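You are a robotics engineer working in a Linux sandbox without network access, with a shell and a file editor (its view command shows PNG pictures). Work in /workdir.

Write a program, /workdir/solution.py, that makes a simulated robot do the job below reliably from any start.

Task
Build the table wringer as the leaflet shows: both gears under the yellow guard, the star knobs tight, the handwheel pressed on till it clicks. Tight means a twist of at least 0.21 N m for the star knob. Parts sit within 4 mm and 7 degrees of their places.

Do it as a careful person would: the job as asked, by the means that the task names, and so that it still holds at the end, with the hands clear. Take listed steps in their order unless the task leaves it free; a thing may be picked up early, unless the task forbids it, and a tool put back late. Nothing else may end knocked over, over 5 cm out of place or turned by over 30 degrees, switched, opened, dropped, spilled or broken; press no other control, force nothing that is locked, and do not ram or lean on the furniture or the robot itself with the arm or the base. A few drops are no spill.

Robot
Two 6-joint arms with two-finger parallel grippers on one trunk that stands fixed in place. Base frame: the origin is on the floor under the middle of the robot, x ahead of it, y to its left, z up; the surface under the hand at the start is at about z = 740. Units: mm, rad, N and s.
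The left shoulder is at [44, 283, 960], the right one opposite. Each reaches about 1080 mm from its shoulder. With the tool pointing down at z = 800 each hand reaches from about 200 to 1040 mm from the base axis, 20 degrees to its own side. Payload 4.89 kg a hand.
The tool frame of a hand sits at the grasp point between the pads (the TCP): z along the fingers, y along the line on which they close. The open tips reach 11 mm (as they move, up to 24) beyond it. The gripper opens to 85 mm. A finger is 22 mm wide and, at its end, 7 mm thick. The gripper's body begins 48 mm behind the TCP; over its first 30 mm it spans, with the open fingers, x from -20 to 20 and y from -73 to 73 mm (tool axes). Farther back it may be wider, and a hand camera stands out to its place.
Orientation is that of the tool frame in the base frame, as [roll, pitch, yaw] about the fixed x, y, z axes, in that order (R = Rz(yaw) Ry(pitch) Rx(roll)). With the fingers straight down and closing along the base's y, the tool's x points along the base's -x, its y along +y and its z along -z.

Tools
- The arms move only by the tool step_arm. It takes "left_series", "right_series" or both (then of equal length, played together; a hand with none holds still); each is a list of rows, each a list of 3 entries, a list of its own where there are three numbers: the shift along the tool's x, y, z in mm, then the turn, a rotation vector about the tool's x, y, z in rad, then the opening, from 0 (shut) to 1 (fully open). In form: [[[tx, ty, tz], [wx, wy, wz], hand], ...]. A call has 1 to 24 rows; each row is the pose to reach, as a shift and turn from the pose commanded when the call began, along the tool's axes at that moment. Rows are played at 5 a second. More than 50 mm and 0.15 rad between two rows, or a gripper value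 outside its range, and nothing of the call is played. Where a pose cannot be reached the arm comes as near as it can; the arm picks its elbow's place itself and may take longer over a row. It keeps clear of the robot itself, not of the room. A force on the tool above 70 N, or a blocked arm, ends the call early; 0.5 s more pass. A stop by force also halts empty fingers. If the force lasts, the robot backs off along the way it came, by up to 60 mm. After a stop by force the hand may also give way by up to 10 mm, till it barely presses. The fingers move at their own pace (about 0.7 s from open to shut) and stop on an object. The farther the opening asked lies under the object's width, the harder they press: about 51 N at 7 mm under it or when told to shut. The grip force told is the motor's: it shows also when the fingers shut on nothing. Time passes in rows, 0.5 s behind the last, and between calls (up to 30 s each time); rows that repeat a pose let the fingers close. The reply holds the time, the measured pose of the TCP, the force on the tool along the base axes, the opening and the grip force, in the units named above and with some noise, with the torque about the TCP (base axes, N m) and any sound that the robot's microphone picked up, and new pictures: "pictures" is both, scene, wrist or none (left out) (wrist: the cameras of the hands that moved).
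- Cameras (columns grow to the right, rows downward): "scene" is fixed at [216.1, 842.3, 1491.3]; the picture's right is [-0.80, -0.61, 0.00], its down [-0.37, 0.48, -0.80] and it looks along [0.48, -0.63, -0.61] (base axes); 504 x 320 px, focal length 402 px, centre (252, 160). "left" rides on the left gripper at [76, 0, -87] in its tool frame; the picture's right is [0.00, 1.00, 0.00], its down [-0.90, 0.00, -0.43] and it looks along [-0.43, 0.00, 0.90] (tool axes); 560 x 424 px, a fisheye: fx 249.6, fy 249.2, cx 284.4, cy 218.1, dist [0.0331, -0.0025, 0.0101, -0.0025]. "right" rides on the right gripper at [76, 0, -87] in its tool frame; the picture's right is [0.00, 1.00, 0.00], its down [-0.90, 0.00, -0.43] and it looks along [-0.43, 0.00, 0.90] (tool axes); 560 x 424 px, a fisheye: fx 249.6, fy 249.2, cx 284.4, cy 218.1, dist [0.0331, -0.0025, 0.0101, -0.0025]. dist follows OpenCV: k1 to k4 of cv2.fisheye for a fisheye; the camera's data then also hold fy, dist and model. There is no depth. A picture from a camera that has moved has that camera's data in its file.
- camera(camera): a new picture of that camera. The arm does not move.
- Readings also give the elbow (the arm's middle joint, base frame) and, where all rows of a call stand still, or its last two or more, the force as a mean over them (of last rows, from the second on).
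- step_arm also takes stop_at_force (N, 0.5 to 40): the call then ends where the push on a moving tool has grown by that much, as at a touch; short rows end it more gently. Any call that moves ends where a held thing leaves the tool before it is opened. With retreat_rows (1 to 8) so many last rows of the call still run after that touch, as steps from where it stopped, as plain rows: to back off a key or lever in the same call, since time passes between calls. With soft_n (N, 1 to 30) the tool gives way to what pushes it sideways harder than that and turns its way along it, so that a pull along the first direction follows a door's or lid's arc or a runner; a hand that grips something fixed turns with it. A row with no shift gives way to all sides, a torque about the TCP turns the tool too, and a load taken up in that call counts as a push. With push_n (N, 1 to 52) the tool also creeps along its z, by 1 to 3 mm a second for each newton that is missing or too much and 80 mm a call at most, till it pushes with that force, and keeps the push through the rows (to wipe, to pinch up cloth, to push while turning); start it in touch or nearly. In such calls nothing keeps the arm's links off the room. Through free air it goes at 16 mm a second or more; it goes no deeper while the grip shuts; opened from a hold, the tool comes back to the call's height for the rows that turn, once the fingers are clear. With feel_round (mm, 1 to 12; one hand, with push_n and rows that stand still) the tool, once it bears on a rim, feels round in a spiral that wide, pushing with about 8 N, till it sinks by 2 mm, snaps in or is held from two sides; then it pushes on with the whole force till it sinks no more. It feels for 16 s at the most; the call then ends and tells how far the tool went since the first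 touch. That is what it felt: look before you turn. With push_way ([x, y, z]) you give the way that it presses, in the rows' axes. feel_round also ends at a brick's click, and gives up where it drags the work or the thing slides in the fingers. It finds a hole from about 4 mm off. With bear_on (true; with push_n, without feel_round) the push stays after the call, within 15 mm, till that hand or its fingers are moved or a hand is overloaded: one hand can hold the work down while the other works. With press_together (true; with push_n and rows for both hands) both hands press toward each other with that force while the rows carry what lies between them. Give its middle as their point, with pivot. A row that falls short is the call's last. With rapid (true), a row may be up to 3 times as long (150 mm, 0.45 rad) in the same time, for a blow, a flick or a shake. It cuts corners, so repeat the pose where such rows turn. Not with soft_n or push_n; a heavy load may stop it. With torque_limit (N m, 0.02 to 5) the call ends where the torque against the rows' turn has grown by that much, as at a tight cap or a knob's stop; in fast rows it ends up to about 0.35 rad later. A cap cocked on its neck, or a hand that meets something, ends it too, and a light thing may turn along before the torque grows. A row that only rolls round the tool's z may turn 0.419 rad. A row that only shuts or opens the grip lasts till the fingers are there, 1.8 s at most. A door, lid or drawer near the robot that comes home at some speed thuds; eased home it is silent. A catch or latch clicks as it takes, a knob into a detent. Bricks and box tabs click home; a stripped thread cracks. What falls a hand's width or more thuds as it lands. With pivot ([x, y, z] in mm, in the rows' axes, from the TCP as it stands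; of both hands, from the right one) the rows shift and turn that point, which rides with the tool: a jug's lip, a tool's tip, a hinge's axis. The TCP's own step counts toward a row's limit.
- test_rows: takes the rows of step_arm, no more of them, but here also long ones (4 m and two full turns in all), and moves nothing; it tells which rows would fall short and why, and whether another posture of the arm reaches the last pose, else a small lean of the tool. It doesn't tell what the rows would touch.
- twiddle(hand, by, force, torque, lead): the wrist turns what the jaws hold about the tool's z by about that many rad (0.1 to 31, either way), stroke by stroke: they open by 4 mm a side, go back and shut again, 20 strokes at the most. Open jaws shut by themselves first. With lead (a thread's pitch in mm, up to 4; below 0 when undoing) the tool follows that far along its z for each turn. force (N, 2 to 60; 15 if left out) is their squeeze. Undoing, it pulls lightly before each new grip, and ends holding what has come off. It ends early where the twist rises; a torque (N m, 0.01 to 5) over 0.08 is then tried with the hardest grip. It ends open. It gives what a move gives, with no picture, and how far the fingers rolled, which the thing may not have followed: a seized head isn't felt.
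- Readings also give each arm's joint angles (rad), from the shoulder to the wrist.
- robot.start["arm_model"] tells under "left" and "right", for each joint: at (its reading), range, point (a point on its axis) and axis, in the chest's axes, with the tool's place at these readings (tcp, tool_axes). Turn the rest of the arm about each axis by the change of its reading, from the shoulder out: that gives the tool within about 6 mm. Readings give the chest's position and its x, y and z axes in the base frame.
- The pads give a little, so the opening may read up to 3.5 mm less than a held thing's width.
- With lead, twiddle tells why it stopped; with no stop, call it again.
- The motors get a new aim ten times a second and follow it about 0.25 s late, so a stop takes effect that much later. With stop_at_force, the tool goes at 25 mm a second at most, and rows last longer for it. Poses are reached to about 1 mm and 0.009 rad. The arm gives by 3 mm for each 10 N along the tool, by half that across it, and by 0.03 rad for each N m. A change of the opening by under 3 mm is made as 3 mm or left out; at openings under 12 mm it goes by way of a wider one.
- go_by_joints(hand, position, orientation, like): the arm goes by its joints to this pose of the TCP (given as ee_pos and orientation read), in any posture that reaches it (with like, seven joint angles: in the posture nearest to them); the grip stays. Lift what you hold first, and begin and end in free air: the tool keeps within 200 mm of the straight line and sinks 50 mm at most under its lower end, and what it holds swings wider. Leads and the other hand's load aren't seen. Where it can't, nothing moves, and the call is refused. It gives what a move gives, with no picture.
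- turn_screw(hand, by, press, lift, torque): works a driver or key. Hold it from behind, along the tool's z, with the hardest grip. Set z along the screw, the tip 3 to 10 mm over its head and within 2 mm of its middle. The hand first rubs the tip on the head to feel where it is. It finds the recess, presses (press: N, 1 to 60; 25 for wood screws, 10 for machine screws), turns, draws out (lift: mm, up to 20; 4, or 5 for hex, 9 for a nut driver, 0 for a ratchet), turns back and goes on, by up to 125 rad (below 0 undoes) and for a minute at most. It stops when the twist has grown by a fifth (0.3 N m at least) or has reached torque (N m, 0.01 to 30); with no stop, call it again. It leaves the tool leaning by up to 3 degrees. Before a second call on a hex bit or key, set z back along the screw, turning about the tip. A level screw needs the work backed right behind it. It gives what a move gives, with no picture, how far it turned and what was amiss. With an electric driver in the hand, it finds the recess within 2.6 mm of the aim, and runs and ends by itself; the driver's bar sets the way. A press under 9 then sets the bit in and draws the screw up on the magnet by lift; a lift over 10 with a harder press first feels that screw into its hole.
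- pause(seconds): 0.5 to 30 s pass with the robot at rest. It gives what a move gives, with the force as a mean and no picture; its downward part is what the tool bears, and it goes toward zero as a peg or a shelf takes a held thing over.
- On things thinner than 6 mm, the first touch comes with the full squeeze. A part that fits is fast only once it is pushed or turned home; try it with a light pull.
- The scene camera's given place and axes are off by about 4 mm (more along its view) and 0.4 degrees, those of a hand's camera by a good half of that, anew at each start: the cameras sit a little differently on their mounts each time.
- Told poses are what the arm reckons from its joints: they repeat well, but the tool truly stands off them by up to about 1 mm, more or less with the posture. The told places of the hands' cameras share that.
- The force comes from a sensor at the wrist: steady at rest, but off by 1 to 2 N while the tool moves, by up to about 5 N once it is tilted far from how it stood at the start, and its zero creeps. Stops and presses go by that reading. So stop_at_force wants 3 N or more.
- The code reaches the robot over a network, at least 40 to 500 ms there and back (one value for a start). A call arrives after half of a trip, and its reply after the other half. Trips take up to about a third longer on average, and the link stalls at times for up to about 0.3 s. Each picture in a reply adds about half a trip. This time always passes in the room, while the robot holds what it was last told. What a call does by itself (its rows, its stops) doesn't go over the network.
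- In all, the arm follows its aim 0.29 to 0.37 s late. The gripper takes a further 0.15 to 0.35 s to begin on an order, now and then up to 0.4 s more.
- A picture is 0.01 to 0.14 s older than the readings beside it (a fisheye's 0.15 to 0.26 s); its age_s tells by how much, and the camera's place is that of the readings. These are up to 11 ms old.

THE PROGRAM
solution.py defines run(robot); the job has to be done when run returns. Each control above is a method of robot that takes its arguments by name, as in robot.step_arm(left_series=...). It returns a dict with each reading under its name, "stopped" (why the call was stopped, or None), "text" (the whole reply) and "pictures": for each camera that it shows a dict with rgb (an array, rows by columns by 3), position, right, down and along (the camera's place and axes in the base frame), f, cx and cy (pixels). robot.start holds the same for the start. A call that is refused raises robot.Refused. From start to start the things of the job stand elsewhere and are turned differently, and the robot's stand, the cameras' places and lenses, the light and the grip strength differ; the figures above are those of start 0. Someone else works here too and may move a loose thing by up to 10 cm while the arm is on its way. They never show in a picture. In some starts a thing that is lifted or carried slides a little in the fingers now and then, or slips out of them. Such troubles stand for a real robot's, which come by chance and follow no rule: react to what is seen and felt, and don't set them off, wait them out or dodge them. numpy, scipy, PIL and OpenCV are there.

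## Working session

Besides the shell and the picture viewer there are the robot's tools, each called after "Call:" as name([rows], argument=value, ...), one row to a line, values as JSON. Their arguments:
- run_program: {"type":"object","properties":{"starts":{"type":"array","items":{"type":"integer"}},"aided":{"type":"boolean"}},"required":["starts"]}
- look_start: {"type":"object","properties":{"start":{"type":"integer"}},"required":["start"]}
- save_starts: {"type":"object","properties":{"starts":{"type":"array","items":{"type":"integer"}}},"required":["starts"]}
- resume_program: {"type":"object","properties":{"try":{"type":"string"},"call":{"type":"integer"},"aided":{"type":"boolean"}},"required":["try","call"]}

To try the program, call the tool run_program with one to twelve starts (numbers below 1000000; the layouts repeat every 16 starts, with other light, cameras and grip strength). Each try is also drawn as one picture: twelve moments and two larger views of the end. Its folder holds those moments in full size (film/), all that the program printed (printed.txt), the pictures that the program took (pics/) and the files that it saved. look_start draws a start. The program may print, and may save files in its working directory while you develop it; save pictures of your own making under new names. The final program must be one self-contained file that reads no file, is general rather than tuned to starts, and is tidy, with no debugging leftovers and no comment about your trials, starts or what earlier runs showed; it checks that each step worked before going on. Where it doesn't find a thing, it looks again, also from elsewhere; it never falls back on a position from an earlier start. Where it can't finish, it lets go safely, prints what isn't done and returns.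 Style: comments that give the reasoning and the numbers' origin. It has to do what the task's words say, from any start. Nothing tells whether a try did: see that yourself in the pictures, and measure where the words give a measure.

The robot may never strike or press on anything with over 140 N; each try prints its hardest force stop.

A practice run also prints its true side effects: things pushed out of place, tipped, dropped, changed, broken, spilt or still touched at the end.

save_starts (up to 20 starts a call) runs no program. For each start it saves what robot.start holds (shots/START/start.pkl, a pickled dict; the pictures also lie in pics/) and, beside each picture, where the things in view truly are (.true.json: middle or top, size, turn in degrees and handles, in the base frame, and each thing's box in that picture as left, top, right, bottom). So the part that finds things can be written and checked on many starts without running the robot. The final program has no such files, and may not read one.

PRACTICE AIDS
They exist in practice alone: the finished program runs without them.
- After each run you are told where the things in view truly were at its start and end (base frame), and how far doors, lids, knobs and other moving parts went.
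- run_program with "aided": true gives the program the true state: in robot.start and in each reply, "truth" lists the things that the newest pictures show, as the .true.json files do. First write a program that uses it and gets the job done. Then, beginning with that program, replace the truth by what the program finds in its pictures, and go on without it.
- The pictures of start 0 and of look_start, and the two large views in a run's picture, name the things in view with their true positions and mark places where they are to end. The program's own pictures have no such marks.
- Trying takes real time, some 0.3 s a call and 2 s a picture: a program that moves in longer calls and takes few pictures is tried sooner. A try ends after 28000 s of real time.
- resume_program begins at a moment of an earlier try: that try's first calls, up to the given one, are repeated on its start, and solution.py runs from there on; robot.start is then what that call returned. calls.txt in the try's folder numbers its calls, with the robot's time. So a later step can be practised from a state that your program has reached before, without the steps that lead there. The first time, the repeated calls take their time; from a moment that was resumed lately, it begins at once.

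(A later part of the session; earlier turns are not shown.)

```bash
cd /workdir/dev; cat src/30_hand.py src/40_view.py
```

```text
# ---------------------------------------------------------------- the hand's own shape

FULL_OPENING = 85.0
CAMERA_AT = np.array([76.0, 0.0, -87.0])  # in the tool frame, from the robot's description


def tip_reach(opening):
    """How far the tips stand beyond the TCP: the pads swing on 57 mm links (11 to 24 mm)."""
    return np.sqrt(57.15 ** 2 - (opening / 2 - 5.1) ** 2) - 32.4


def finger_links(opening):
    """The links of the +y finger: both ends (y, z), half thickness and half width along x.

    Measured in pictures that one hand took of the other.
    """
    y, z = opening / 2, tip_reach(opening)
    openings = [0, 24, 60, 85]
    outer = (np.interp(opening, openings, [55, 60, 63, 65]),
             np.interp(opening, openings, [-63, -71, -80, -87]))
    return [((y + 6.3, z - 6.3), (y + 6.3, z - 38), 6.3, 11),
            ((y + 7.5, z - 45), (13, -78), 7, 19.5),
            ((y + 7.5, z - 45), (y + 25, z - 50), 7, 14),
            ((y + 25, z - 50), outer, 7.5, 14),
            (outer, (33, -85), 8, 8)]


@functools.lru_cache(None)
def hand_balls(opening):
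    """Balls (x, y, z, radius) in the tool frame that cover fingers, body and camera."""
    balls = []
    for a, b, radius, width in finger_links(opening):
        count = int(norm(np.subtract(a, b)) / 13) + 2
        for (y, z), s, t in itertools.product(np.linspace(a, b, count), BOTH, BOTH):
            balls.append((s * (width - radius), t * y, z, radius))
    for s, t in itertools.product(BOTH, BOTH):
        balls += [(s * 9, t * 11, -59, 11), (s * 7, t * 28, -84, 14),  # palm
                  (s * 16, t * 16, -116, 17), (-45, s * 6, -101 + t * 9, 13)]  # body, clamp
    balls += [(80, s * 6, -101, 20) for s in BOTH] + [(52, 0, -118, 13)]  # camera on its arm
    balls += [(0, 0, z, 41) for z in range(-140, -280, -27)]
    return np.unique(np.array(balls, float), axis=0)


# ---------------------------------------------------------------- pictures

# Ranges of hue (degrees), saturation and brightness, as the parts look beside the grey table.
COLOURS = {"green": ((75, 180), (0.15, 1), (0, 1.3)),
           "blue": ((195, 230), (0.4, 1), (0.2, 3)),
           "red": ((-20, 18), (0.4, 1), (0.1, 3)),
           "bronze": ((20, 55), (0.45, 1), (0.2, 3)),
           "yellow": ((39, 60), (0.55, 1), (0.45, 3)),
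           "wood": ((20, 45), (0.33, 0.72), (0.55, 3)),
           "cream": ((20, 100), (0.045, 0.25), (0.95, 3)),
           "black": ((-60, 300), (0, 1), (0, 0.65))}


class View:
    """One picture of a hand's fisheye camera, with what is needed to measure in it."""

    def __init__(self, picture, arm):
        self.arm, self.rgb = arm, np.asarray(picture["rgb"])
        self.told = np.eye(4)
        u, _, v = np.linalg.svd(np.array([picture[k] for k in ("right", "down", "along")]).T)
        self.told[:3, :3], self.told[:3, 3] = u @ v, picture["position"]
        self.tool, self.opening = arm.pose, arm.opening
        self.focal = np.array([picture["f"], picture["fy"]])
        self.centre = np.array([picture["cx"], picture["cy"]])
        self.bend = np.r_[np.array(picture["dist"])[::-1], 1]
        self.smooth = cv2.GaussianBlur(self.rgb.astype(np.float32), (0, 0), 0.7)

    @property
    def pose(self):
        return self.told @ self.arm.mount

    @property
    def eye(self):
        return self.pose[:3, 3]

    def pixels(self, points):
        seen = carry(inv(self.pose), points)
        off = norm(seen[..., :2]) + 1e-9
        angle = np.minimum(np.arctan2(off, seen[..., 2]), 1.5)  # the lens ends well before
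        bent = angle * np.polyval(self.bend, angle ** 2)
        return self.centre + self.focal * seen[..., :2] * (bent / off)[..., None]

    def clear(self):
        """Mask of the pixels that show the room: inside the lens circle and off the fingers."""
        mask = np.zeros(self.rgb.shape[:2], np.uint8)
        cv2.circle(mask, tuple(self.centre.astype(int).tolist()), int(self.focal[0] * 1.1), 1, -1)
        mask[:4] = mask[-4:] = mask[:, :4] = mask[:, -4:] = 0
        palm = ((0, -60), (0, -90), 14, 20)
        for (a, b, radius, width), s in itertools.product(
                finger_links(self.opening) + [palm, ((15, -62), (30, -90), 13, 20)], BOTH):
            ends = np.linspace(a, b, 4)
            for pair in zip(ends, ends[1:]):
                corners = np.array([(i * width, s * (y + j * radius), z + k * radius)
                                    for y, z in pair for i in BOTH for j in BOTH for k in BOTH])
                hull = cv2.convexHull(self.pixels(carry(self.tool, corners)).astype(np.int32))
                cv2.fillConvexPoly(mask, hull, 0)
        return cv2.erode(mask, np.ones((5, 5), np.uint8)).astype(np.float32)

    def shows(self, points):
        return sample(self.clear, self.pixels(points)) > 0.99

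    def tones(self):
        """Hue, saturation and brightness of each pixel, taking the table round it as white."""
        def terms(pixels):  # lamps and lens shade the table smoothly
            u, v = np.moveaxis((pixels - self.centre) / self.focal, -1, 0)
            return np.stack([np.ones_like(u), u, v, u * u, u * v, v * v], -1)
        ground = ground_grid(TABLE, 15.0)[5:-7, 7:-7].reshape(-1, 3)
        pixels = self.pixels(ground[self.shows(ground)])
        logs = np.log(sample(self.smooth, pixels) + 1)
        tints = logs - logs.mean(1, keepdims=True)
        miss = norm(tints - np.median(tints, 0))
        grey = miss <= max(0.05, np.median(miss))  # most of what lies there is bare table
        pixels, logs = pixels[grey], logs[grey]
        white = np.median(logs, 0)
        for share in (70, 80, 80):
            miss = norm(logs - white)
            bare = miss <= np.percentile(miss, share)
            factors = np.linalg.lstsq(terms(pixels[bare]), logs[bare], rcond=None)[0]
            white = terms(pixels) @ factors
        everywhere = np.indices(self.rgb.shape[1::-1]).T
        white = np.exp(np.clip(terms(everywhere) @ factors, white.min(0), white.max(0)))
        tones = cv2.cvtColor((self.smooth / white).astype(np.float32), cv2.COLOR_RGB2HSV)
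        tones[..., 0] = (tones[..., 0] + 60) % 360 - 60  # so that red is one range
        return tones

    def coloured(self, colour):
        """Mask of the pixels of a colour.  Steel mirrors the table; its rims show as thin lines."""
        if colour == "steel":
            bright, patch = np.log(self.tones[..., 2] + 0.05), np.ones((5, 5), np.uint8)
            lines = (cv2.morphologyEx(bright, cv2.MORPH_CLOSE, patch)
                     - cv2.morphologyEx(bright, cv2.MORPH_OPEN, patch))
            return (cv2.blur(lines, (3, 3)) > 0.07) & (self.tones[..., 1] < 0.25)
        low, high = np.array(COLOURS[colour]).T
        mask = np.all((self.tones >= low) & (self.tones <= high), 2)
        if colour == "black":  # shaded green or wood is as dark, but tinted; the glints on black are bluish
            hue, saturation, bright = np.moveaxis(self.tones, 2, 0)
            mask &= (bright * (1 + 4 * saturation) < high[2]) | ((hue > 200) & (bright * saturation < 0.09))
        return mask

    def covered(self, things, margin=2, colour=None):
        """Mask of the pixels that things take up, or their solids of one colour, with a margin."""
        mask = np.zeros(self.rgb.shape[:2], np.uint8)
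        for thing in things:
            for prism in thing.shape.solids:
                if colour not in (None, prism.colour or thing.colour):
                    continue
                corners = carry(thing.pose, prism.corners)
                # The lens bends long edges, so points along them go into the hull too.
                points = [np.linspace(corners, np.roll(corners, k, 0), 5) for k in (1, len(corners) // 2)]
                hull = cv2.convexHull(self.pixels(np.reshape(points, (-1, 3))).round().astype(np.int32))
                cv2.fillConvexPoly(mask, hull, 1)
        return cv2.dilate(mask, np.ones((2 * margin + 1,) * 2, np.uint8)) > 0

    def outlined(self, things, margin, screens):
        """Mask of the pixels within a margin of the things' visible edges."""
        mask = np.zeros(self.rgb.shape[:2], np.uint8)
        for thing in things:
            edges = thing.shape.points[visible_edges(thing.shape, thing.pose, self, screens)]
            mask[tuple(self.pixels(carry(thing.pose, edges)).round().astype(int).T[::-1])] = 1
        return cv2.dilate(mask, np.ones((2 * margin + 1,) * 2, np.uint8)) > 0

    def edges_near(self, pixels, normals, reach):
        """Offset along each normal of the likeliest edge within reach, and its contrast."""
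        steps = np.arange(-reach - 1, reach + 1.01, 0.5)
        lines = pixels[:, None] + steps[None, :, None] * normals[:, None]
        aside = (normals[:, ::-1] * [1, -1])[:, None]
        colours = sum(sample(self.smooth, lines + k * aside, cv2.INTER_CUBIC) for k in (-1, 0, 1))
        change = (colours[:, 2:] - colours[:, :-2]) / 3
        grey = change.mean(2, keepdims=True)
        # A change of hue counts more than one of brightness, which shadows make too.
        contrast = np.sqrt(grey[..., 0] ** 2 + 3 * np.sum((change - grey) ** 2, 2))
        before, at, after = contrast[:, :-2], contrast[:, 1:-1], contrast[:, 2:]
        steps = steps[2:-2]
        merit = (np.sqrt(np.minimum(at, 40)) * np.exp(-0.85 * (steps / reach) ** 2)
                 * ((at >= after) & (at > before)))
        best = np.arange(len(pixels)), merit.argmax(1)
        before, at, after = before[best], at[best], after[best]
        fine = np.clip((before - after) / np.minimum(before - 2 * at + after, -1e-6), -1, 1)
        return steps[best[1]] + fine / 4, at * (merit[best] > 0)


def ground_grid(height, step):
    """Points on a level plane over the part of the table that the arms can reach."""
    x, y = np.meshgrid(np.arange(570, 1160, step), np.arange(-705, 705, step), indexing="ij")
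    return np.dstack([x, y, np.full(x.shape, height)])


def sample(image, pixels, how=cv2.INTER_LINEAR):
    """The image's values at an array of pixel places; zero outside it."""
    if not pixels.size:
        return np.zeros(pixels.shape[:-1] + image.shape[2:], np.float32)
    places = pixels.reshape(len(pixels), -1, 2).astype(np.float32)
    return cv2.remap(image, places, None, how).reshape(pixels.shape[:-1] + image.shape[2:])


def visible_edges(shape, pose, view, screens):
    """Indices of a shape's edge points that a view shows; screens are things that may hide them."""
    seen = shape.outline(carry(inv(pose), view.eye))
    points = carry(pose, shape.points[seen])
    keep = view.shows(points) & (points[:, 2] > TABLE + 0.5)  # shadows blur a foot's edge
    for thing in screens:
        back = inv(thing.pose)
        keep[keep] = ~thing.shape.hides(carry(back, points[keep]), carry(back, view.eye))
    return seen[keep]


def edge_offsets(shape, pose, view, seen, reach):
    """For edge points: place, pixels to the picture's edge, weight, and pixels per mm of shift."""
    points = carry(pose, shape.points[seen])
    pixels = view.pixels(points)
    slopes = (view.pixels(points[:, None] + 0.1 * np.eye(3)) - pixels[:, None]) / 0.1
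    along = np.einsum("ni,nij->nj", shape.along[seen] @ pose[:3, :3].T, slopes)
    length = norm(along) + 1e-9
    normals = along[:, ::-1] * [1, -1] / length[:, None]
    offsets, contrast = view.edges_near(pixels, normals, reach)
    # Faint edges count less, and so do points that crowd into the same pixel.
    share = np.minimum(1, length)
    return (points, offsets, share, np.clip((contrast - 2) / 15, 0, 1),
            np.einsum("nij,nj->ni", slopes, normals))


def fit(shape, pose, views, doubt, reaches=(6, 4, 2.5, 1.5), screens=(), axes=None, mount=False):
    """Moves a shape till its edges lie on those of the pictures.

    `doubt` is how far off the pose may be: three shifts and three turns, along and about
    `axes` (else the base's axes through the shape).  With `mount`, the place of the
    camera on the hand is fitted too.  Gives the pose and the share of edges found.
    """
    if axes is None:
        axes = shift(carry(pose, shape.middle))
    mount_doubt = [2.5] * 3 + [0.005] * 3  # from the robot's description
    scale = np.r_[doubt, mount_doubt] if mount else np.array(doubt, float)
    moved, found = np.zeros(len(scale)), 0.0
    if mount:
        moved[6:] = twist(views[0].arm.mount) / scale[6:]
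    start = inv(axes) @ pose
    for number, reach in enumerate(reaches):
        if number % 2 == 0:
            seen = [visible_edges(shape, pose, view, screens) for view in views]
        rows = []
        for view, indices in zip(views, seen):
            if len(indices) < 5:
                continue
            points, offsets, share, weight, pull = edge_offsets(shape, pose, view, indices, reach)
            columns = []
            for frame, sign in [(axes, 1), (view.pose, -1)][:1 + mount]:
                local = sign * pull @ frame[:3, :3]
                columns += [local, np.cross(carry(inv(frame), points), local)]
            rows.append(np.column_stack([offsets, share, weight] + columns))
        if not rows:
            return pose, 0.0
        rows = np.vstack(rows)
        offsets, share, weight, slopes = rows[:, 0], rows[:, 1], rows[:, 2], rows[:, 3:] * scale
        step = np.zeros(len(scale))
        for _ in range(8):  # least squares, with less and less say for edges that do not fit
            miss = offsets - slopes @ step
            weighted = slopes.T * (0.5 * share * weight / (1 + (4 * miss / reach) ** 2))
            step = np.linalg.solve(weighted @ slopes + np.eye(len(scale)),
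                                   weighted @ offsets - moved)
        moved += step
        pose = axes @ untwist(moved[:6] * scale[:6]) @ start
        if mount:
            views[0].arm.mount = untwist(moved[6:] * scale[6:])
        found = np.average(np.sqrt(weight) * (np.abs(miss) < 1), weights=share + 1e-9)
    return pose, found
```

```bash
cd /workdir/dev; cat src/50_arm.py src/60_parts.py
```

```text
# ---------------------------------------------------------------- one arm

class Arm:
    """Readings, kinematics and plain moves of one arm."""

    def __init__(self, robot, side):
        self.robot, self.side = robot, side
        self.mount = np.eye(4)  # correction to the camera's told place
        self.load, self.in_hand = None, None  # the part held, and its pose in the tool frame
        self.asked = FULL_OPENING  # the opening that goes with every row
        self.clicks = 0  # how many were heard during this arm's moves
        self.read(robot.start)
        model = robot.start["arm_model"][side]
        points, axes = np.array(model["point"]), np.array(model["axis"])
        self.ranges = np.delete(model["range"], 2, 0)  # the third joint is a fixed one
        self.foot = robot.start["chest position"] + points[0] @ robot.start["chest axes"]
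        self.sense = np.sign(axes[0, 2])  # the two arms mirror each other
        flat = points - np.outer(points @ axes[1], axes[1])
        self.upper, self.fore = norm(flat[3] - flat[1]), norm(flat[4] - flat[3])
        self.wrist = (points[6] - points[5]) @ axes[5] * -self.sense
        self.hand = (model["tcp"] - points[5]) @ np.array(model["tool_axes"][2])
        self.aside = (points[6] - points[0]) @ axes[1]

    def read(self, reply):
        self.stopped = reply.get("stopped")
        self.clicks += any(sound in str(reply.get("heard")) for sound in ("snap", "click"))
        self.pose = shift(reply[self.side + "_ee_pos"])
        self.pose[:3, :3] = Rotation.from_euler("xyz", reply[self.side + "_orientation"]).as_matrix()
        self.force = np.array(reply[self.side + "_contact_force"])
        self.moment = np.array(reply[self.side + "_moment"])
        self.opening = float(np.clip(reply[self.side + "_opening"], 0, FULL_OPENING))
        self.squeeze = reply[self.side + "_gripper_force"]
        if self.load:
            self.load.pose = self.pose @ self.in_hand

    # The shoulder turns an upright plane in which upper arm, forearm and the first wrist
    # link move; the hand stands off that plane by `aside`.  So the joints have a closed form.

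    def joints(self, poses, checked=True):
        """Joint angles for tool poses, elbow up; if `checked`, NaN where the arm cannot take a pose."""
        across, along = poses[..., :3, 0], poses[..., :3, 2]
        centre = poses[..., :3, 3] - self.hand * along - self.foot
        with np.errstate(invalid="ignore"):
            heading = (np.arctan2(centre[..., 1], centre[..., 0])
                       - np.arcsin(self.aside / norm(centre[..., :2])))
            ahead, left = plane_axes(heading)
            pitch = np.arctan2(-np.sum(along * ahead, -1), -along[..., 2])
            link = ahead * np.cos(pitch)[..., None] - Z * np.sin(pitch)[..., None]
            end = centre - self.wrist * link
            out, up = np.sum(end * ahead, -1), end[..., 2]
            bend = (out ** 2 + up ** 2 - self.upper ** 2 - self.fore ** 2) / (2 * self.upper * self.fore)
            elbow = np.arccos(bend if checked else np.clip(bend, -1, 1))
            lift = np.arctan2(out, up) - np.arctan2(self.fore * np.sin(elbow),
                                                    self.upper + self.fore * np.cos(elbow))
            lean = np.arcsin(np.sum(along * left, -1))
            roll = np.arctan2(np.sum(across * np.cross(link, along), -1), -np.sum(across * link, -1))
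            joints = np.stack([self.sense * heading, lift, elbow, lift + elbow - pitch,
                               np.pi / 2 - self.sense * lean, self.sense * roll], -1)
            # A lean of 90 degrees lines up two wrist joints, where the arm cannot steer.
            good = (np.all((joints > self.ranges[:, 0] + 0.05) & (joints < self.ranges[:, 1] - 0.05), -1)
                    & (np.abs(lean) < 76 * DEG))
        return np.where(good[..., None], joints, np.nan) if checked else joints

    def skeleton(self, joints):
        """Tool poses for rows of joint angles, and balls that cover the forearm and wrist."""
        q = joints.T[..., None]
        ahead, left = plane_axes(self.sense * joints[:, 0])
        pitch, lean, roll = q[1] + q[2] - q[3], self.sense * (np.pi / 2 - q[4]), self.sense * q[5]
        elbow = self.foot + self.upper * (np.sin(q[1]) * ahead + np.cos(q[1]) * Z)
        end = elbow + self.fore * (np.sin(q[1] + q[2]) * ahead + np.cos(q[1] + q[2]) * Z)
        link = ahead * np.cos(pitch) - Z * np.sin(pitch)
        along = (-Z * np.cos(pitch) - ahead * np.sin(pitch)) * np.cos(lean) + left * np.sin(lean)
        across = -link * np.cos(roll) + np.cross(link, along) * np.sin(roll)
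        corner = end + self.aside * left
        centre = corner + self.wrist * link
        poses = np.tile(np.eye(4), (len(joints), 1, 1))
        poses[:, :3] = np.stack([across, np.cross(along, across), along,
                                 centre + self.hand * along], -1)
        outward = -np.sign(self.aside) * left
        middles = np.concatenate([np.linspace(elbow, end, 10), np.linspace(end + 22 * outward, corner, 5),
                                  np.linspace(corner - 22 * link, centre, 4)]).transpose(1, 0, 2)
        return poses, np.dstack([middles, np.full(middles.shape[:2], 46.0)])  # the links' radius

    def balls(self, joints, opening, loaded=False):
        """Balls over arm and hand, and over what it holds if `loaded`, for rows of joint angles."""
        poses, links = self.skeleton(joints)
        riders = hand_balls(round(opening))
        if loaded and self.load:
            riders = np.vstack([riders, carry_balls(self.in_hand, self.load.shape.balls)])
        return np.concatenate([carry_balls(poses, riders), links], 1)

    def strain(self, poses):
        """How awkward poses are for the arm: 0 is easy, 1 poor, infinity out of reach."""
        joints = self.joints(poses)
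        elbow, lean, roll = joints[..., 2], joints[..., 4] - np.pi / 2, joints[..., 5]
        strain = (np.maximum(0, (0.7 - elbow) / 0.4) ** 2  # a straight elbow leaves no room to adjust
                  + np.maximum(0, np.abs(lean) / 0.5 - 1) ** 2 / 2 + (roll / np.pi) ** 4)
        return np.where((elbow > 0.25) & (np.abs(roll) < 2.95), strain, np.inf)

    def behind(self, tool):
        """From where the empty hand comes to a grip: 65 mm back along its fingers, if in reach."""
        for distance in (65, 50, 35):
            pose = tool @ shift(-Z * distance)
            if self.joints(pose)[2] > 0.3:
                break
        return pose

    def rows(self, poses, origin=None):
        """Rows for step_arm.  Counting them from the measured pose makes up for the arm's sag."""
        back = inv(self.pose if origin is None else origin)
        return [[six[:3].tolist(), six[3:].tolist(), self.asked / FULL_OPENING]
                for six in (twist(back @ pose) for pose in poses)]

    def play(self, poses, **options):
        """Runs through poses, a row each; says whether the last was reached."""
        return play_together([self], [poses], **options)

    def line(self, pose, step=20.0, **options):
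        return self.play(between(self.pose, pose, step), **options)

    def push(self, way, force, rows=5, **options):
        """Presses along a direction in the room, following whatever gives."""
        self.play([self.pose] * rows, push_n=force, push_way=(way @ self.pose[:3, :3]).tolist(), **options)

    def grip(self, opening):
        self.asked = float(np.clip(opening, 0, FULL_OPENING))
        self.play([self.pose])

    def holds(self):
        """Whether something keeps the fingers from the opening asked."""
        return self.opening > self.asked + 2.5 and self.squeeze > 10

    def look(self):
        return View(self.robot.camera(camera=self.side)["pictures"][self.side], self)


def play_together(arms, ways, origin=None, **options):
    """Runs arms through equally many poses each; says whether the last was reached."""
    for first in range(0, len(ways[0]), 20):  # 20 rows stay under a half turn
        series = {arm.side + "_series": arm.rows(way[first:first + 20], origin) for arm, way in zip(arms, ways)}
        reply = arms[0].robot.step_arm(**series, **options)
        for arm in arms:
            arm.read(reply)
            if arm.load and not arm.holds():  # the grip may only have faltered
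                arm.read(arm.robot.pause(seconds=1))
            if arm.load and not arm.holds():
                raise Trouble(f"the {arm.load.kind.name} slipped out of the hand")
        if reply["stopped"] or any("out of reach" in key for key in reply):
            return False
    return True


def plane_axes(heading):
    """The level directions along and to the left of a heading."""
    cos, sin, zero = np.cos(heading), np.sin(heading), np.zeros_like(heading)
    return np.stack([cos, sin, zero], -1), np.stack([-sin, cos, zero], -1)



# ---------------------------------------------------------------- the parts

PLAY = 11.0  # by so much the fingers open beyond a part's width
ROOMY = 25.0  # gap kept on the way from place to place


class Thing:
    """Something that stands in the room."""

    colour = "wood"  # that of the stands
    hints = ()  # poses at which to look first, while it is not sure where it is

    def __init__(self, shape, pose):
        self.shape, self.pose = shape, pose

    @property
    def middle(self):
        return carry(self.pose, self.shape.middle)

    @property
    def balls(self):
        return carry_balls(self.pose, self.shape.balls)

    def widened(self, margin):
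        """A box round it, with a margin."""
        return Thing(Shape([box(*zip(self.shape.low - margin, self.shape.high + margin))], 100), self.pose)

    def gaps(self, balls):
        """Distance from each ball to the boxes round this thing's solids."""
        middles, radii = carry(inv(self.pose), balls[..., :3]), balls[..., 3]
        gaps = box_distance(middles, self.shape.low, self.shape.high) - radii
        near, boxes = gaps < ROOMY, self.shape.boxes
        gaps[near] = box_distance(middles[near][:, None], boxes[:, 0], boxes[:, 1]).min(1) - radii[near]
        return gaps


class Part(Thing):
    def __init__(self, kind, pose):
        super().__init__(kind.shape, pose)
        self.kind, self.colour = kind, kind.colour
        self.laid_out = self.taken_from = pose  # where it stood by itself at first, and last
        self.seat = None  # its pose in the frame, once it is built in


def box_distance(points, low, high):
    return norm(np.maximum(0, np.maximum(low - points, points - high)))


class Grip:
    """A way to hold a part: the tool's pose in the part's frame, and what speaks against it."""

    def __init__(self, pose, width=0.0, cost=0.0, fits=True, skew=0 * Z):
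        self.pose, self.width, self.cost = pose, width, cost
        self.fits = fits  # whether the part can go into the frame like this
        self.skew = skew  # a rotation vector: by so much the closing pads turn the part about its middle
        self.opening = width + PLAY + width * np.sin(norm(skew))

    def moved(self, motion, cost):
        return Grip(motion @ self.pose, self.width, self.cost + cost, self.fits)

    def skewed(self, degrees, axis):
        return Grip(self.pose, self.width, self.cost + 1 + abs(degrees) / 25, False, degrees * DEG * axis)


def astride(closing, middle, width, lean, past):
    """The two tool poses whose pads close on two parallel faces, with the tips `past` a point.

    They lean about the line on which the pads close, which leaves these flat on the faces.
    """
    along = carry(turn(lean * closing), -Z)
    poses = np.array([shift(middle + along * (past - tip_reach(width)))] * 2)
    poses[:, :3, :3] = [np.c_[np.cross(side * closing, along), side * closing, along] for side in BOTH]
    return poses


def grips(closing, middle, width, floor, leans=range(-60, 61, 10), cost=0.0, fits=True):
    """Grips from above; a lean adds up to 170 mm of reach.

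    The tips go up to 11 mm past `middle`, but no corner of theirs below `floor`.
    """
    return [Grip(pose, width, cost + (lean / (45 * DEG)) ** 2, fits)
            for lean in np.array(leans) * DEG
            for pose in astride(closing, middle, width, lean,
                                min(11, (middle[2] - floor - 11 * abs(np.sin(lean))) / np.cos(lean)))]


def spare_grips(closing, middle, width, leans=range(-180, 180, 15)):
    """Grips from every side, deep and shallow, for a part that has fallen."""
    return [Grip(pose, width, 4 - past / 8, False) for lean in leans for past in (9, 4, -1)
            for pose in astride(closing, middle, width, lean * DEG, past)]


def block_grips(height, floor):
    """A block goes in held by its flanges; the other grips only fetch it from awkward places."""
    middle, steep = (0, 0, height), [s * lean for s in BOTH for lean in (35, 42, 48, 54)]
    found = grips(X, middle, 24, floor) + grips(Y, middle, 35.4, 2.5, cost=0.5, fits=False)
    for closing, width in (X, 24), (Y, 35.4):
        found += spare_grips(closing, middle, width)
        found += [grip.skewed(skew, Z) for grip in grips(closing, middle, width, 2.5, steep)
                  for skew in (-25, -13, 13, 25)]
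    return found


def plank_grips(size, height, floor, places, price):
    """Across a long part; the farther from its middle, the more it hangs."""
    width, thickness = size
    found = [grip for x in places for grip in grips(Y, (x, 0, height), width, floor, cost=abs(x) / price)]
    for x in (-50, 0, 50):  # after a fall also from below, or by its faces
        found += spare_grips(Y, (x, 0, height), width, range(-180, 180, 20))
        found += [grip.moved(shift(thickness / 2 * Z) @ turn(s * np.pi / 2 * X), 1) for s in BOTH
                  for grip in spare_grips(Y, (x, 0, width / 2 - 12), thickness, (-30, 0, 30))]
    return found


def roller_grips():
    """Square to the axis, so that it cannot roll out; shallow where something lies beside it."""
    return ([grip for x in (0, -25, 25, -45, 45) for floor in (-9, -3)
             for grip in grips(Y, (x, 0, 0), 36, floor, [0], abs(x) / 20 + (floor + 9) / 2)]
            + [grip for x in (-55, 0, 55) for grip in spare_grips(Y, (x, 0, 0), 36, (-40, -20, 20, 40))
               if grip.cost < 4])


def guard_grips():
    return (grips(Y, (-2, 0, 77), 52, 55) + spare_grips(Y, (0, 0, 75), 52) + spare_grips(Y, (0, 0, 14), 52)
            + [grip for y in (-17, 17) for grip in grips(X, (0, y, 75), 24, 55, cost=1, fits=False)
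               + spare_grips(X, (0, y, 75), 24)])


def knob_grips():
    """The less the hand leans, the truer it feels the twist."""
    middle = (0, 0, 12.5)
    return ([grip for lean in range(-30, 31, 10)
             for grip in grips(Y, middle, KNOB_WIDTH, 4, [lean], abs(lean) / 20)]
            + grips(Y, middle, KNOB_WIDTH, 4, fits=False) + spare_grips(Y, middle, KNOB_WIDTH))


def wheel_grips():
    """By the rim, best at the top as it is laid out; by the handle or the hub, if it has fallen flat."""
    found = [grip.moved(turn(angle * DEG * X), min(3, abs(angle) / 40)) for angle in range(-40, 221, 20)
             for grip in grips(X, (0, 0, 36), 13.4, 25, [0])]
    for angle in np.arange(0, 180, 20) * DEG:
        found += [grip.moved(shift(28, 36, -2) @ turn(angle * X) @ turn(np.pi / 2 * Y), 3)
                  for grip in grips(Y, (0, 0, 0), 13, -14, range(-50, 51, 25), fits=False)]
        found += [grip.moved(turn(angle * X) @ turn(-np.pi / 2 * Y), 3)
                  for grip in grips(Y, (0, 0, 11), 25, 7.3, (-15, 0, 15), fits=False)]
    return found


class Kind:
    """What all parts of one sort share.

    `stands` and `falls` name directions of the part that may point down: with the first it can be
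    put on the table, best of all with the very first; with the others it may happen to land.
    """

    def __init__(self, name, shape, colour, count, holds, level, order=1, axis=Z, rest=0.0,
                 stands=(-Z,), falls=()):
        self.name, self.shape, self.colour, self.count = name, shape, colour, count
        self.level = level  # height over its origin of the outline that shows best from above
        self.rest = rest  # height of its origin over the table as it is laid out
        self.body = np.vstack([prism.corners for prism in shape.solids if not prism.colour])
        self.marks = [prism for prism in shape.solids if prism.colour in COLOURS]  # tell end from end
        self.colours = [colour] + [prism.colour for prism in self.marks]
        self.period = 2 * np.pi / (min(order, 6) if axis is Z else 1)  # of its look from above
        self.copies = np.array([turn(axis * 2 * np.pi * i / order) for i in range(order)])
        self.spins = axis * (order >= ROUND)  # the axis about which any turn is as good
        self.long = shape.size.max() > 150
        # Turned half round, most parts have nearly the same outline.
        self.twins = [about((self.body.min(0) + self.body.max(0)) / 2, turn(np.pi * axis))
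                      for axis in (0 * X, X, Y, Z)]
        turns = [tilt(down, -Z) for down in (*stands, *falls)]
        self.lies = [shift(-shape.underside(pose) * Z) @ pose for pose in turns]
        self.stands = self.lies[:len(stands)]
        self.holds = self.possible(holds)
        self.fitting = [grip for grip in self.holds if grip.fits]

    def possible(self, holds):
        """Those of some grips that the part itself is not in the way of; the best first."""
        def gap(grip):
            hand = carry_balls(self.swing(grip) @ grip.pose, hand_balls(round(grip.opening)))
            return Thing(self.shape, np.eye(4)).gaps(hand).min()

        return sorted((grip for grip in holds if grip.fits or gap(grip) > 0), key=lambda grip: grip.cost)

    def swing(self, grip):
        """How the closing pads move the part, in its own frame."""
        return about(self.shape.middle, turn(grip.skew))

    def rough(self):
        """Grips that are not square to the part, for a corner in which the hand has no other room."""
        return self.possible(grip.skewed(skew, axis) for grip in self.holds if 2.8 < grip.cost < 4 and not any(grip.skew)
                             for axis in grip.pose[:3, :3:2].T for skew in (-28, -14, 14, 28))


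KNOB_WIDTH = 31.5  # as the fingers read it, however they meet the lobes
ROUND = 24  # a round part is tried in steps of 15 degrees
FRAME = Kind("frame", frame_shape(), "green", 1, [], 12)
BRONZE = Kind("bronze block", bronze_shape(), "bronze", 2, block_grips(7, 2.5), 11, 2,
              stands=(-Z, X, Y, Z))
PAN = Kind("drip pan", pan_shape(), "steel", 1, plank_grips((56, 16), 10, 3, range(-60, 61, 20), 50), 12, 2,
           falls=(Y, Z))
CREAM, BLUE = (Kind(colour + " roller", roller_shape(colour == "cream"), colour, 1, roller_grips(),
                    0, 2 * ROUND, X, 25.5, stands=(), falls=(-Z,)) for colour in ("cream", "blue"))
BLACK = Kind("black block", black_shape(), "black", 2, block_grips(14, 8.5), 15, 2, stands=(-Z, X, Y),
             falls=((9.5, 0, 8.1), (0, 9.5, 13.8), (8, 0, -5), (0, 8, -5.3), Z))  # on its pin or its legs
SPRING = Kind("spring", spring_shape(), "red", 2,
              grips(Y, (0, 0, 12), 17, 4) + spare_grips(Y, (0, 0, 11), 17), 12, ROUND, stands=(-Z, X),
              falls=(Z,))
SPRING.copies = np.vstack([SPRING.copies, SPRING.copies @ about(SPRING.shape.middle, turn(np.pi * X))])
GUARD = Kind("guard", guard_shape(), "yellow", 1, guard_grips(), 88, stands=(-Z, -X, X, Y, -Y), falls=(Z,))
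BAR = Kind("top bar", plate_shape(250.5, 57.5, 12, [(s * POST_X, t * STUD_Y) for s in BOTH for t in BOTH]),
           "green", 1, plank_grips((57.5, 12), 7, 2.5, (0, -20, 20), 25), 10, 2, falls=(Y, Z))
KNOB = Kind("star knob", knob_shape(), "black", 2, knob_grips(), 14, ROUND,
            stands=(-Z, X, Z), falls=((6.5, 0, -7.5),))
KNOB.twins = [twin @ turn(i * 15 * DEG * Z) for twin in KNOB.twins[:2] for i in range(4)]
BOARD = Kind("feed board", plate_shape(200, 58, 8, [(s * LEG_X, 0) for s in BOTH]), "wood", 2,
             plank_grips((58, 8), 4, -0.5, (0,), 1) + grips(Y, (0, 0, 4), 58, 1, cost=1), 7, 2, rest=12.0,
             falls=(Y, Z))
WHEEL = Kind("handwheel", wheel_shape(), "red", 1, wheel_grips(), 0, rest=53.0,
             stands=(-X,), falls=[(87, -34, 0)] + [carry(turn(i * 30 * DEG * X), Z) for i in range(12)])
WHEEL.twins = [turn(np.pi * side * Z) @ turn(i * 20 * DEG * X) for side in (0, 1) for i in range(18)]
```

```bash
cd /workdir/dev; cat src/65_search.py
```

```text
# ---------------------------------------------------------------- finding parts

CELL = 3.0  # of the map from above; about two pixels
TABLE_TOP = Thing(Shape([box((590, 1070), span(680), (-1, 0))], 100), shift(TABLE * Z))  # roughly, to the leaflet
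FLAT = np.array([8, 8, 0.01, 1e-4, 1e-4, 0.2])  # how far off a part may be that stands on the table


def footprint(shape, lie, level):
    """A kernel for the map from above: positive on a shape's cut at a level, negative round it."""
    half = int(norm(shape.size) / 2 / CELL) + 6
    inside = np.zeros((2 * half + 1,) * 2, np.uint8)
    for prism in shape.solids:
        corners = carry(lie, prism.corners)
        if corners[:, 2].min() <= level <= corners[:, 2].max():
            cells = 16 * (corners[:, 1::-1] / CELL + half)
            cv2.fillConvexPoly(inside, cv2.convexHull(cells.round().astype(np.int32)), 1, shift=4)
    inside = cv2.dilate(inside, cv2.getStructuringElement(cv2.MORPH_ELLIPSE, (3, 3)))  # for blur
    around = cv2.dilate(inside, cv2.getStructuringElement(cv2.MORPH_ELLIPSE, (9, 9))) - inside
    return (inside / inside.sum() - around / around.sum()).astype(np.float32)


def patches(kind, views, known):
    """Where the views show patches of a kind's colour and outline: for each, poses to try."""
    lie, level = shift(kind.rest * Z), kind.rest + kind.level
    grid = ground_grid(TABLE + level, CELL)
    votes, weights = np.zeros((2, *grid.shape[:2]), np.float32)
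    for view in views:
        pixels = view.pixels(grid)
        weight = (sample(view.clear * ~view.covered(known), pixels)
                  * (300 / norm(grid - view.eye)) ** 3)  # near views are sharper and steeper
        votes += weight * sample(np.float32(view.coloured(kind.colour)), pixels)
        weights += weight
    chart = votes / (weights + 0.05)
    length = kind.shape.size[:2].max()
    yaws = np.arange(0, kind.period - 0.01, np.pi / max(6, int(length / 8)))
    scores = np.array([cv2.filter2D(chart, -1, footprint(kind.shape, turn(yaw * Z) @ lie, level))
                       for yaw in yaws])
    best = scores.max(0)
    least = max(0.15, 0.6 * best.max())
    for _ in range(5):
        row, column = np.unravel_index(best.argmax(), best.shape)
        if best[row, column] < least:
            break
        near = norm(grid - grid[row, column]) < max(20, length / 3)
        best[near] = 0
        poses = [on_table(*grid[near][score[near].argmax(), :2], yaw) @ lie
                 for yaw, score in zip(yaws, scores)]
        if length > 60:  # a long patch tells the heading but for a half turn, and its ends poorly
            first = scores[:, row, column].argmax()
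            ends = poses[first % round(np.pi / yaws[1])::round(np.pi / yaws[1])]
            poses = [pose @ shift(slide * X) for pose in ends for slide in (0, -12, 12)]
        yield poses


def best_fit(kind, guesses, views, known):
    """Fits a kind's edges from several first guesses; gives the best pose and the share found."""
    middle = carry(guesses[0], kind.shape.middle)
    views = sorted((view for view in views if view.shows(middle[None])[0]),
                   key=lambda view: norm(view.eye - middle))[:4]
    screens = [thing for thing in known if norm(thing.middle - middle) < 350]
    marks = [(view, np.float32(view.coloured(mark.colour)), mark.corners.mean(0)[None])
             for view in views for mark in kind.marks]

    def merit(result):
        pose, found = result
        return found + sum(0.3 / len(marks) * sample(mask, view.pixels(carry(pose, point)))[0]
                           for view, mask, point in marks)

    pose, _ = max((fit(kind.shape, guess, views, FLAT, (6, 4, 3, 2), screens) for guess in guesses), key=merit)
    pose, found = fit(kind.shape, pose, views, FLAT, (3, 2, 1.5), screens)
    if kind is FRAME and views:  # it is sought before the cameras are calibrated, so they disagree
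        found = np.mean([fit(kind.shape, pose, [view], [2, 2, 2, 0.01, 0.01, 0.01], (5, 3, 2, 1.5), screens)[1]
                         for view in views])
    return pose, found


def unexplained(colour, view, known):
    """Mask of the pixels of a colour that no known thing accounts for."""
    mask = view.coloured(colour)
    for own in COLOURS:  # the ranges overlap
        if np.any(mask & view.coloured(own)):
            mask &= ~(view.coloured(own) & view.covered(known, colour=own))
    return mask * view.clear


def lumps(kind, views, known, places):
    """Clouds of points where the views agree on an unexplained part's colour; near some places first."""
    grid = np.array([ground_grid(TABLE + height, 5.0) for height in range(4, 190, 7)])
    votes = np.zeros((*grid.shape[:3], 2), np.float32)
    for view in views:
        mask = np.dstack([unexplained(kind.colour, view, known), view.clear])
        votes += [sample(mask, pixels) for pixels in view.pixels(grid)]
    score = ndimage.uniform_filter(votes[..., 0] / (votes[..., 1] + 1), (1, 3, 3))
    score *= 1 - (grid[..., 2] - TABLE) / 1000  # of the points on one sight line, the lowest is likeliest
    nearby = 1 / (1 + np.min([norm(grid - place) for place in places], 0) / 150)
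    clouds = []
    while score.max() > 0.25 and len(clouds) < 8:
        peak = np.unravel_index((score * (score > 0.25) * nearby).argmax(), score.shape)
        labels = ndimage.label(ndimage.maximum_filter(score, (1, 5, 5)) > 0.8 * score[peak])[0]
        own = labels == labels[peak]
        clouds.append(grid[own & (score > 0.8 * score[own].max())])
        score[own | (norm(grid[..., :2] - clouds[-1].mean(0)[:2]) < 40)] = 0
    return clouds


def judge(kind, views, known):
    """A function that rates the result of a fit from 0 to 1, by edges and by colour alike.

    The colour counts as far as there is more of it just inside the outline than just outside.
    """
    if kind.colour == "steel":
        return lambda result: result[1]
    masks = []
    for view, colour in itertools.product(views, kind.colours):
        own = unexplained(colour, view, known) > 0
        masks.append((view, colour, own, (view.clear > 0) & (own | ~view.coloured(colour))))

    def merit(result):
        part, inside, outside = Part(kind, result[0]), [[0]], [[0]]
        bands = {view: view.outlined([part], 4, known) for view in views}
        for view, colour, own, telling in masks:
            band = bands[view] & telling
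            inside.append(own[band & view.covered([part], 0, colour)])
            outside.append(own[band & view.covered([part], 5, colour) & ~view.covered([part], 0)])
        return (result[1] + np.concatenate(inside).mean() - np.concatenate(outside).mean()) / 2

    return merit


def tangent_planes(kind, cloud, view, known):
    """Planes (outward normal, offset) through the eye that touch a part's patch of colour."""
    middle, half = cloud.mean(0), norm(kind.shape.size) * 0.75
    screen = shift(middle) @ tilt(Z, unit(middle - view.eye))  # square to the line of sight
    places = np.mgrid[-half:half, -half:half, :1].reshape(3, *[int(np.ceil(2 * half))] * 2).transpose(1, 2, 0)
    patch = sample(unexplained(kind.colour, view, known), view.pixels(carry(screen, places))) > 0.5
    labels = ndimage.label(ndimage.binary_dilation(patch, iterations=int(half / 20)))[0] * patch
    votes = np.bincount(labels.ravel(), np.exp(-(3 * norm(places) / half) ** 2).ravel())[1:]
    if not len(votes):
        return np.zeros((0, 4))
    ways = plane_axes(np.arange(16) * np.pi / 8)[0]
    slopes = (places[labels == 1 + votes.argmax()] @ ways.T).max(0) / norm(middle - view.eye)
    normals = (ways - slopes[:, None] * Z) @ screen[:3, :3].T / np.hypot(1, slopes)[:, None]
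    return np.c_[normals, normals @ view.eye]


def attitudes(kind, cloud, views, known):
    """Poses, of any orientation, in which a part just fills its patches of colour."""
    planes = np.vstack([tangent_planes(kind, cloud, view, known) for view in views])
    normals, offsets = planes[:, :3], planes[:, 3] - planes[:, :3] @ cloud.mean(0)
    corners = kind.body[ConvexHull(kind.body).vertices] - kind.shape.middle
    solver = np.linalg.solve(normals.T @ normals + 0.05 * np.eye(3), normals.T).T

    def misfit(turns):
        room = offsets - (normals @ turns @ corners.T).max(-1)
        shifts = room @ solver
        for _ in range(6):  # where the part is hidden, its patch ends too early
            shifts += np.clip(room - shifts @ normals.T, -1.5, 3) @ solver
        return np.log1p((room - shifts @ normals.T) ** 2 / 2).sum(-1), shifts

    random, turns = np.random.default_rng(0), np.zeros((0, 3, 3))
    tries = Rotation.random(2000, random).as_matrix()
    for rotation in tries[misfit(tries)[0].argsort()[:600]]:  # the 24 best that differ by over 30 degrees
        if len(turns) < 24 and np.all(np.einsum("nij,cij->nc", turns, rotation @ kind.copies[:, :3, :3]) < 2.73):
            turns = np.vstack([turns, [rotation]])
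    for spread in 0.15, 0.08, 0.04, 0.02:
        if spread * kind.shape.size.max() > 3.5:  # the fit of the edges does the rest
            tries = Rotation.from_rotvec(random.normal(0, spread, (60, 3))).as_matrix()[:, None] @ turns
            turns = tries[misfit(tries)[0].argmin(0), np.arange(len(turns))]
    poses = np.array([shift(cloud.mean(0) + way) for way in misfit(turns)[1]])
    poses[:, :3, :3] = turns
    return list(poses @ shift(-kind.shape.middle))


def slants(view, known):
    """Per pixel, a quadratic form that is 1 along a sharp edge of no known thing and -1 across it."""
    logs = np.log(view.smooth + 30)
    logs -= cv2.GaussianBlur(logs, (0, 0), 2)  # takes out shading and shadows
    dx, dy = (cv2.Scharr(logs, -1, *order) / 32 for order in ((1, 0), (0, 1)))
    xx, xy, yy = (cv2.GaussianBlur(both.mean(2), (0, 0), 0.8) for both in (dx * dx, dx * dy, dy * dy))
    telling = view.clear * view.covered([TABLE_TOP]) * ~view.outlined(known, 3, known)
    form = np.dstack([yy - xx, -2 * xy, -2 * xy, xx - yy]) * (telling / (xx + yy + 0.02 ** 2))[..., None]
    return cv2.GaussianBlur(form, (0, 0), 1.5)


def along_edges(shape, place, views, known):
    """Poses near a place in which a long part's edges run along unexplained edges in the pictures.

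    This needs no colour, so it also finds the mirroring pan and the green bar on the green frame.
    """
    step = 4.0
    grid = np.r_[place[:2] - 220, TABLE - 2 * step] + step * np.moveaxis(np.indices((110, 110, 55)), 0, -1)
    solid = grid[..., 2] < TABLE
    for thing in known:
        near = box_distance(carry(inv(thing.pose), grid), thing.shape.low, thing.shape.high) == 0
        solid[near] |= thing.shape.holds(carry(inv(thing.pose), grid[near]))
    field = np.zeros((*solid.shape, 3, 3), np.float32)  # the same forms, for directions in the room
    for view in views:
        pixels = view.pixels(grid)
        slopes = np.float32(np.stack(np.gradient(pixels, axis=(0, 1, 2)), -2))
        slopes /= np.sqrt(np.sum(slopes ** 2, (-1, -2), keepdims=True) / 2) + 1e-9
        forms = sample(slants(view, known), pixels).reshape(*solid.shape, 2, 2)
        field += slopes @ forms @ np.swapaxes(slopes, -1, -2) / len(views)
    field[solid] = -0.2 * np.eye(3)
    picks = np.linspace(0, len(shape.points) - 1, 60).astype(int)

    def support(field, turns, middles):
        points, ways = (rows @ np.swapaxes(turns, 1, 2)
                        for rows in (shape.points[picks] - shape.middle, shape.along[picks]))
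        cells = np.rint((points + middles[:, None] - grid[0, 0, 0]) / step).astype(int)
        forms = field[tuple(np.moveaxis(np.clip(cells, 0, np.array(solid.shape) - 1), -1, 0))]
        return np.einsum("npi,npij,npj->n", ways, forms, ways)

    # Many poses are tried at random; the best are shaken about, ever more gently, in an ever sharper field.
    random = np.random.default_rng(0)
    turns = Rotation.from_euler("xyz", random.uniform(-1, 1, (60000, 3)) * [np.pi, 0.9, np.pi]).as_matrix()
    middles = np.r_[place[:2], TABLE + 85] + random.uniform(-1, 1, (60000, 3)) * [120, 120, 80]
    for blur, count in (2.5, 3000), (2, 1000), (1.5, 500), (1, 300), (0.5, 200):
        soft = ndimage.gaussian_filter(field, (blur, blur, blur, 0, 0))
        scores = support(soft, turns, middles)
        best = scores.argsort()[-count:]
        turns, middles, scores = turns[best], middles[best], scores[best]
        for _ in range(30):
            turned = turns @ Rotation.from_rotvec(random.normal(0, blur, (count, 3)) * [0.12, 0.025, 0.025]).as_matrix()
            moved = middles + np.einsum("nij,nj->ni", turns, random.normal(0, blur, (count, 3)) * [4, 2, 2])
            tried = support(soft, turned, moved)
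            better = tried > scores
            turns[better], middles[better], scores[better] = turned[better], moved[better], tried[better]
    poses = []
    for i in np.argsort(-scores):  # the best that differ
        pose = shift(middles[i] - turns[i] @ shape.middle)
        pose[:3, :3] = turns[i]
        if all(norm(carry(pose, shape.middle) - carry(other, shape.middle)) > 5
               or np.abs(pose.T @ other).diagonal()[:3].min() < 0.99 for other in poses):
            poses.append(pose)
    return poses[:16]


def open_side(pose, views, known):
    """The pan's pose or that turned over: only its open side shows the edges of its floor."""
    def vote(pose):
        screens = [Thing(PAN.shape, pose), *known]
        seen = sum(len(visible_edges(PAN_FLOOR, pose, view, screens)) for view in views)
        return seen * (fit(PAN_FLOOR, pose, views, [0.5] * 3 + [0.005] * 3, (3, 2), screens)[1] - 0.3)

    return max(pose, pose @ PAN.twins[1], key=vote)


def floors(point, known):
    """Heights of the table and of the tops of known things under a point."""
    tops = [TABLE]
    for thing in known:
        for prism in thing.shape.solids:
            top = carry(thing.pose, prism.corners)[:, 2].max()
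            if top < point[2] and thing.gaps(np.array([[*point[:2], top, 0]]))[0] < 1:
                tops.append(top)
    return {TABLE, max(tops)}


def clearance(shape, pose, known):
    """The gap between a shape and what is nearest to it; below 0 as far as it reaches into that."""
    points = carry(pose, shape.points)
    gaps = [points[:, 2].min() - TABLE]
    for thing in known:
        local = carry(inv(thing.pose), points)
        gaps += [(local @ prism.normals.T - prism.offsets).max(1).min() for prism in thing.shape.solids]
    return min(gaps)


def free_fit(kind, guesses, views, known):
    """Fits a part that may lie anyhow; gives the best pose and its merit."""
    shape, judged = kind.shape, judge(kind, views, known)
    doubt = [4] * 3 + [8 / shape.size.max()] * 3

    def merit(result):  # nothing floats, and nothing lies in something else
        return judged(result) - max(0, abs(clearance(shape, result[0], known)) - 2.5) / 25

    def rank(result):  # of two poses that fit as well, the one that explains more edges is right
        edges = sum(len(visible_edges(shape, result[0], view, known)) for view in views)
        return merit(result) + 0.15 * np.log1p(edges * result[1])

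    def best(poses):
        return sorted((fit(shape, pose, views, doubt, (6, 4, 3, 2, 1.5), known) for pose in poses),
                      key=rank, reverse=True)[:4]

    likeliest = best(guesses)[:max(2, 16 // len(kind.twins))]
    results, level = best(pose @ twin for pose, _ in likeliest for twin in kind.twins), []
    for (pose, _), lie in itertools.product(results, kind.lies):  # most likely it rests on one of its sides
        middle, up = carry(pose, shape.middle), max((lie @ kind.copies)[:, 2, :3] @ pose[:3, :3].T, key=Z.dot)
        if up[2] > 0.65:
            pose = about(middle, tilt(up, Z)) @ pose
            level += [fit(shape, shift((floor - shape.underside(pose)) * Z) @ pose, views, FLAT,
                          (5, 3, 2, 1.5), known) for floor in floors(middle, known)]
    flat = max(level, key=rank, default=results[0])
    pose, found = flat if rank(flat) > rank(results[0]) - 0.1 else results[0]
    if kind is PAN:
        pose = open_side(pose, views, known)
    elif kind in (BAR, BOARD) and pose[2, 2] < 0:  # their two faces are alike
        pose = pose @ kind.twins[1]
    return pose, merit((pose, found))


def first_guesses(kind, place, views, known):
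    """Poses to try for a part that may lie anyhow near a place."""
    guesses = along_edges(kind.shape, place, views, known) if kind.long else []
    for lump in lumps(kind, views, known, [place])[:2] if kind is not PAN else []:
        if norm(lump.mean(0) - place) < 100 + kind.shape.size.max() / 2:
            guesses += attitudes(kind, lump, views, known)
    return guesses
```

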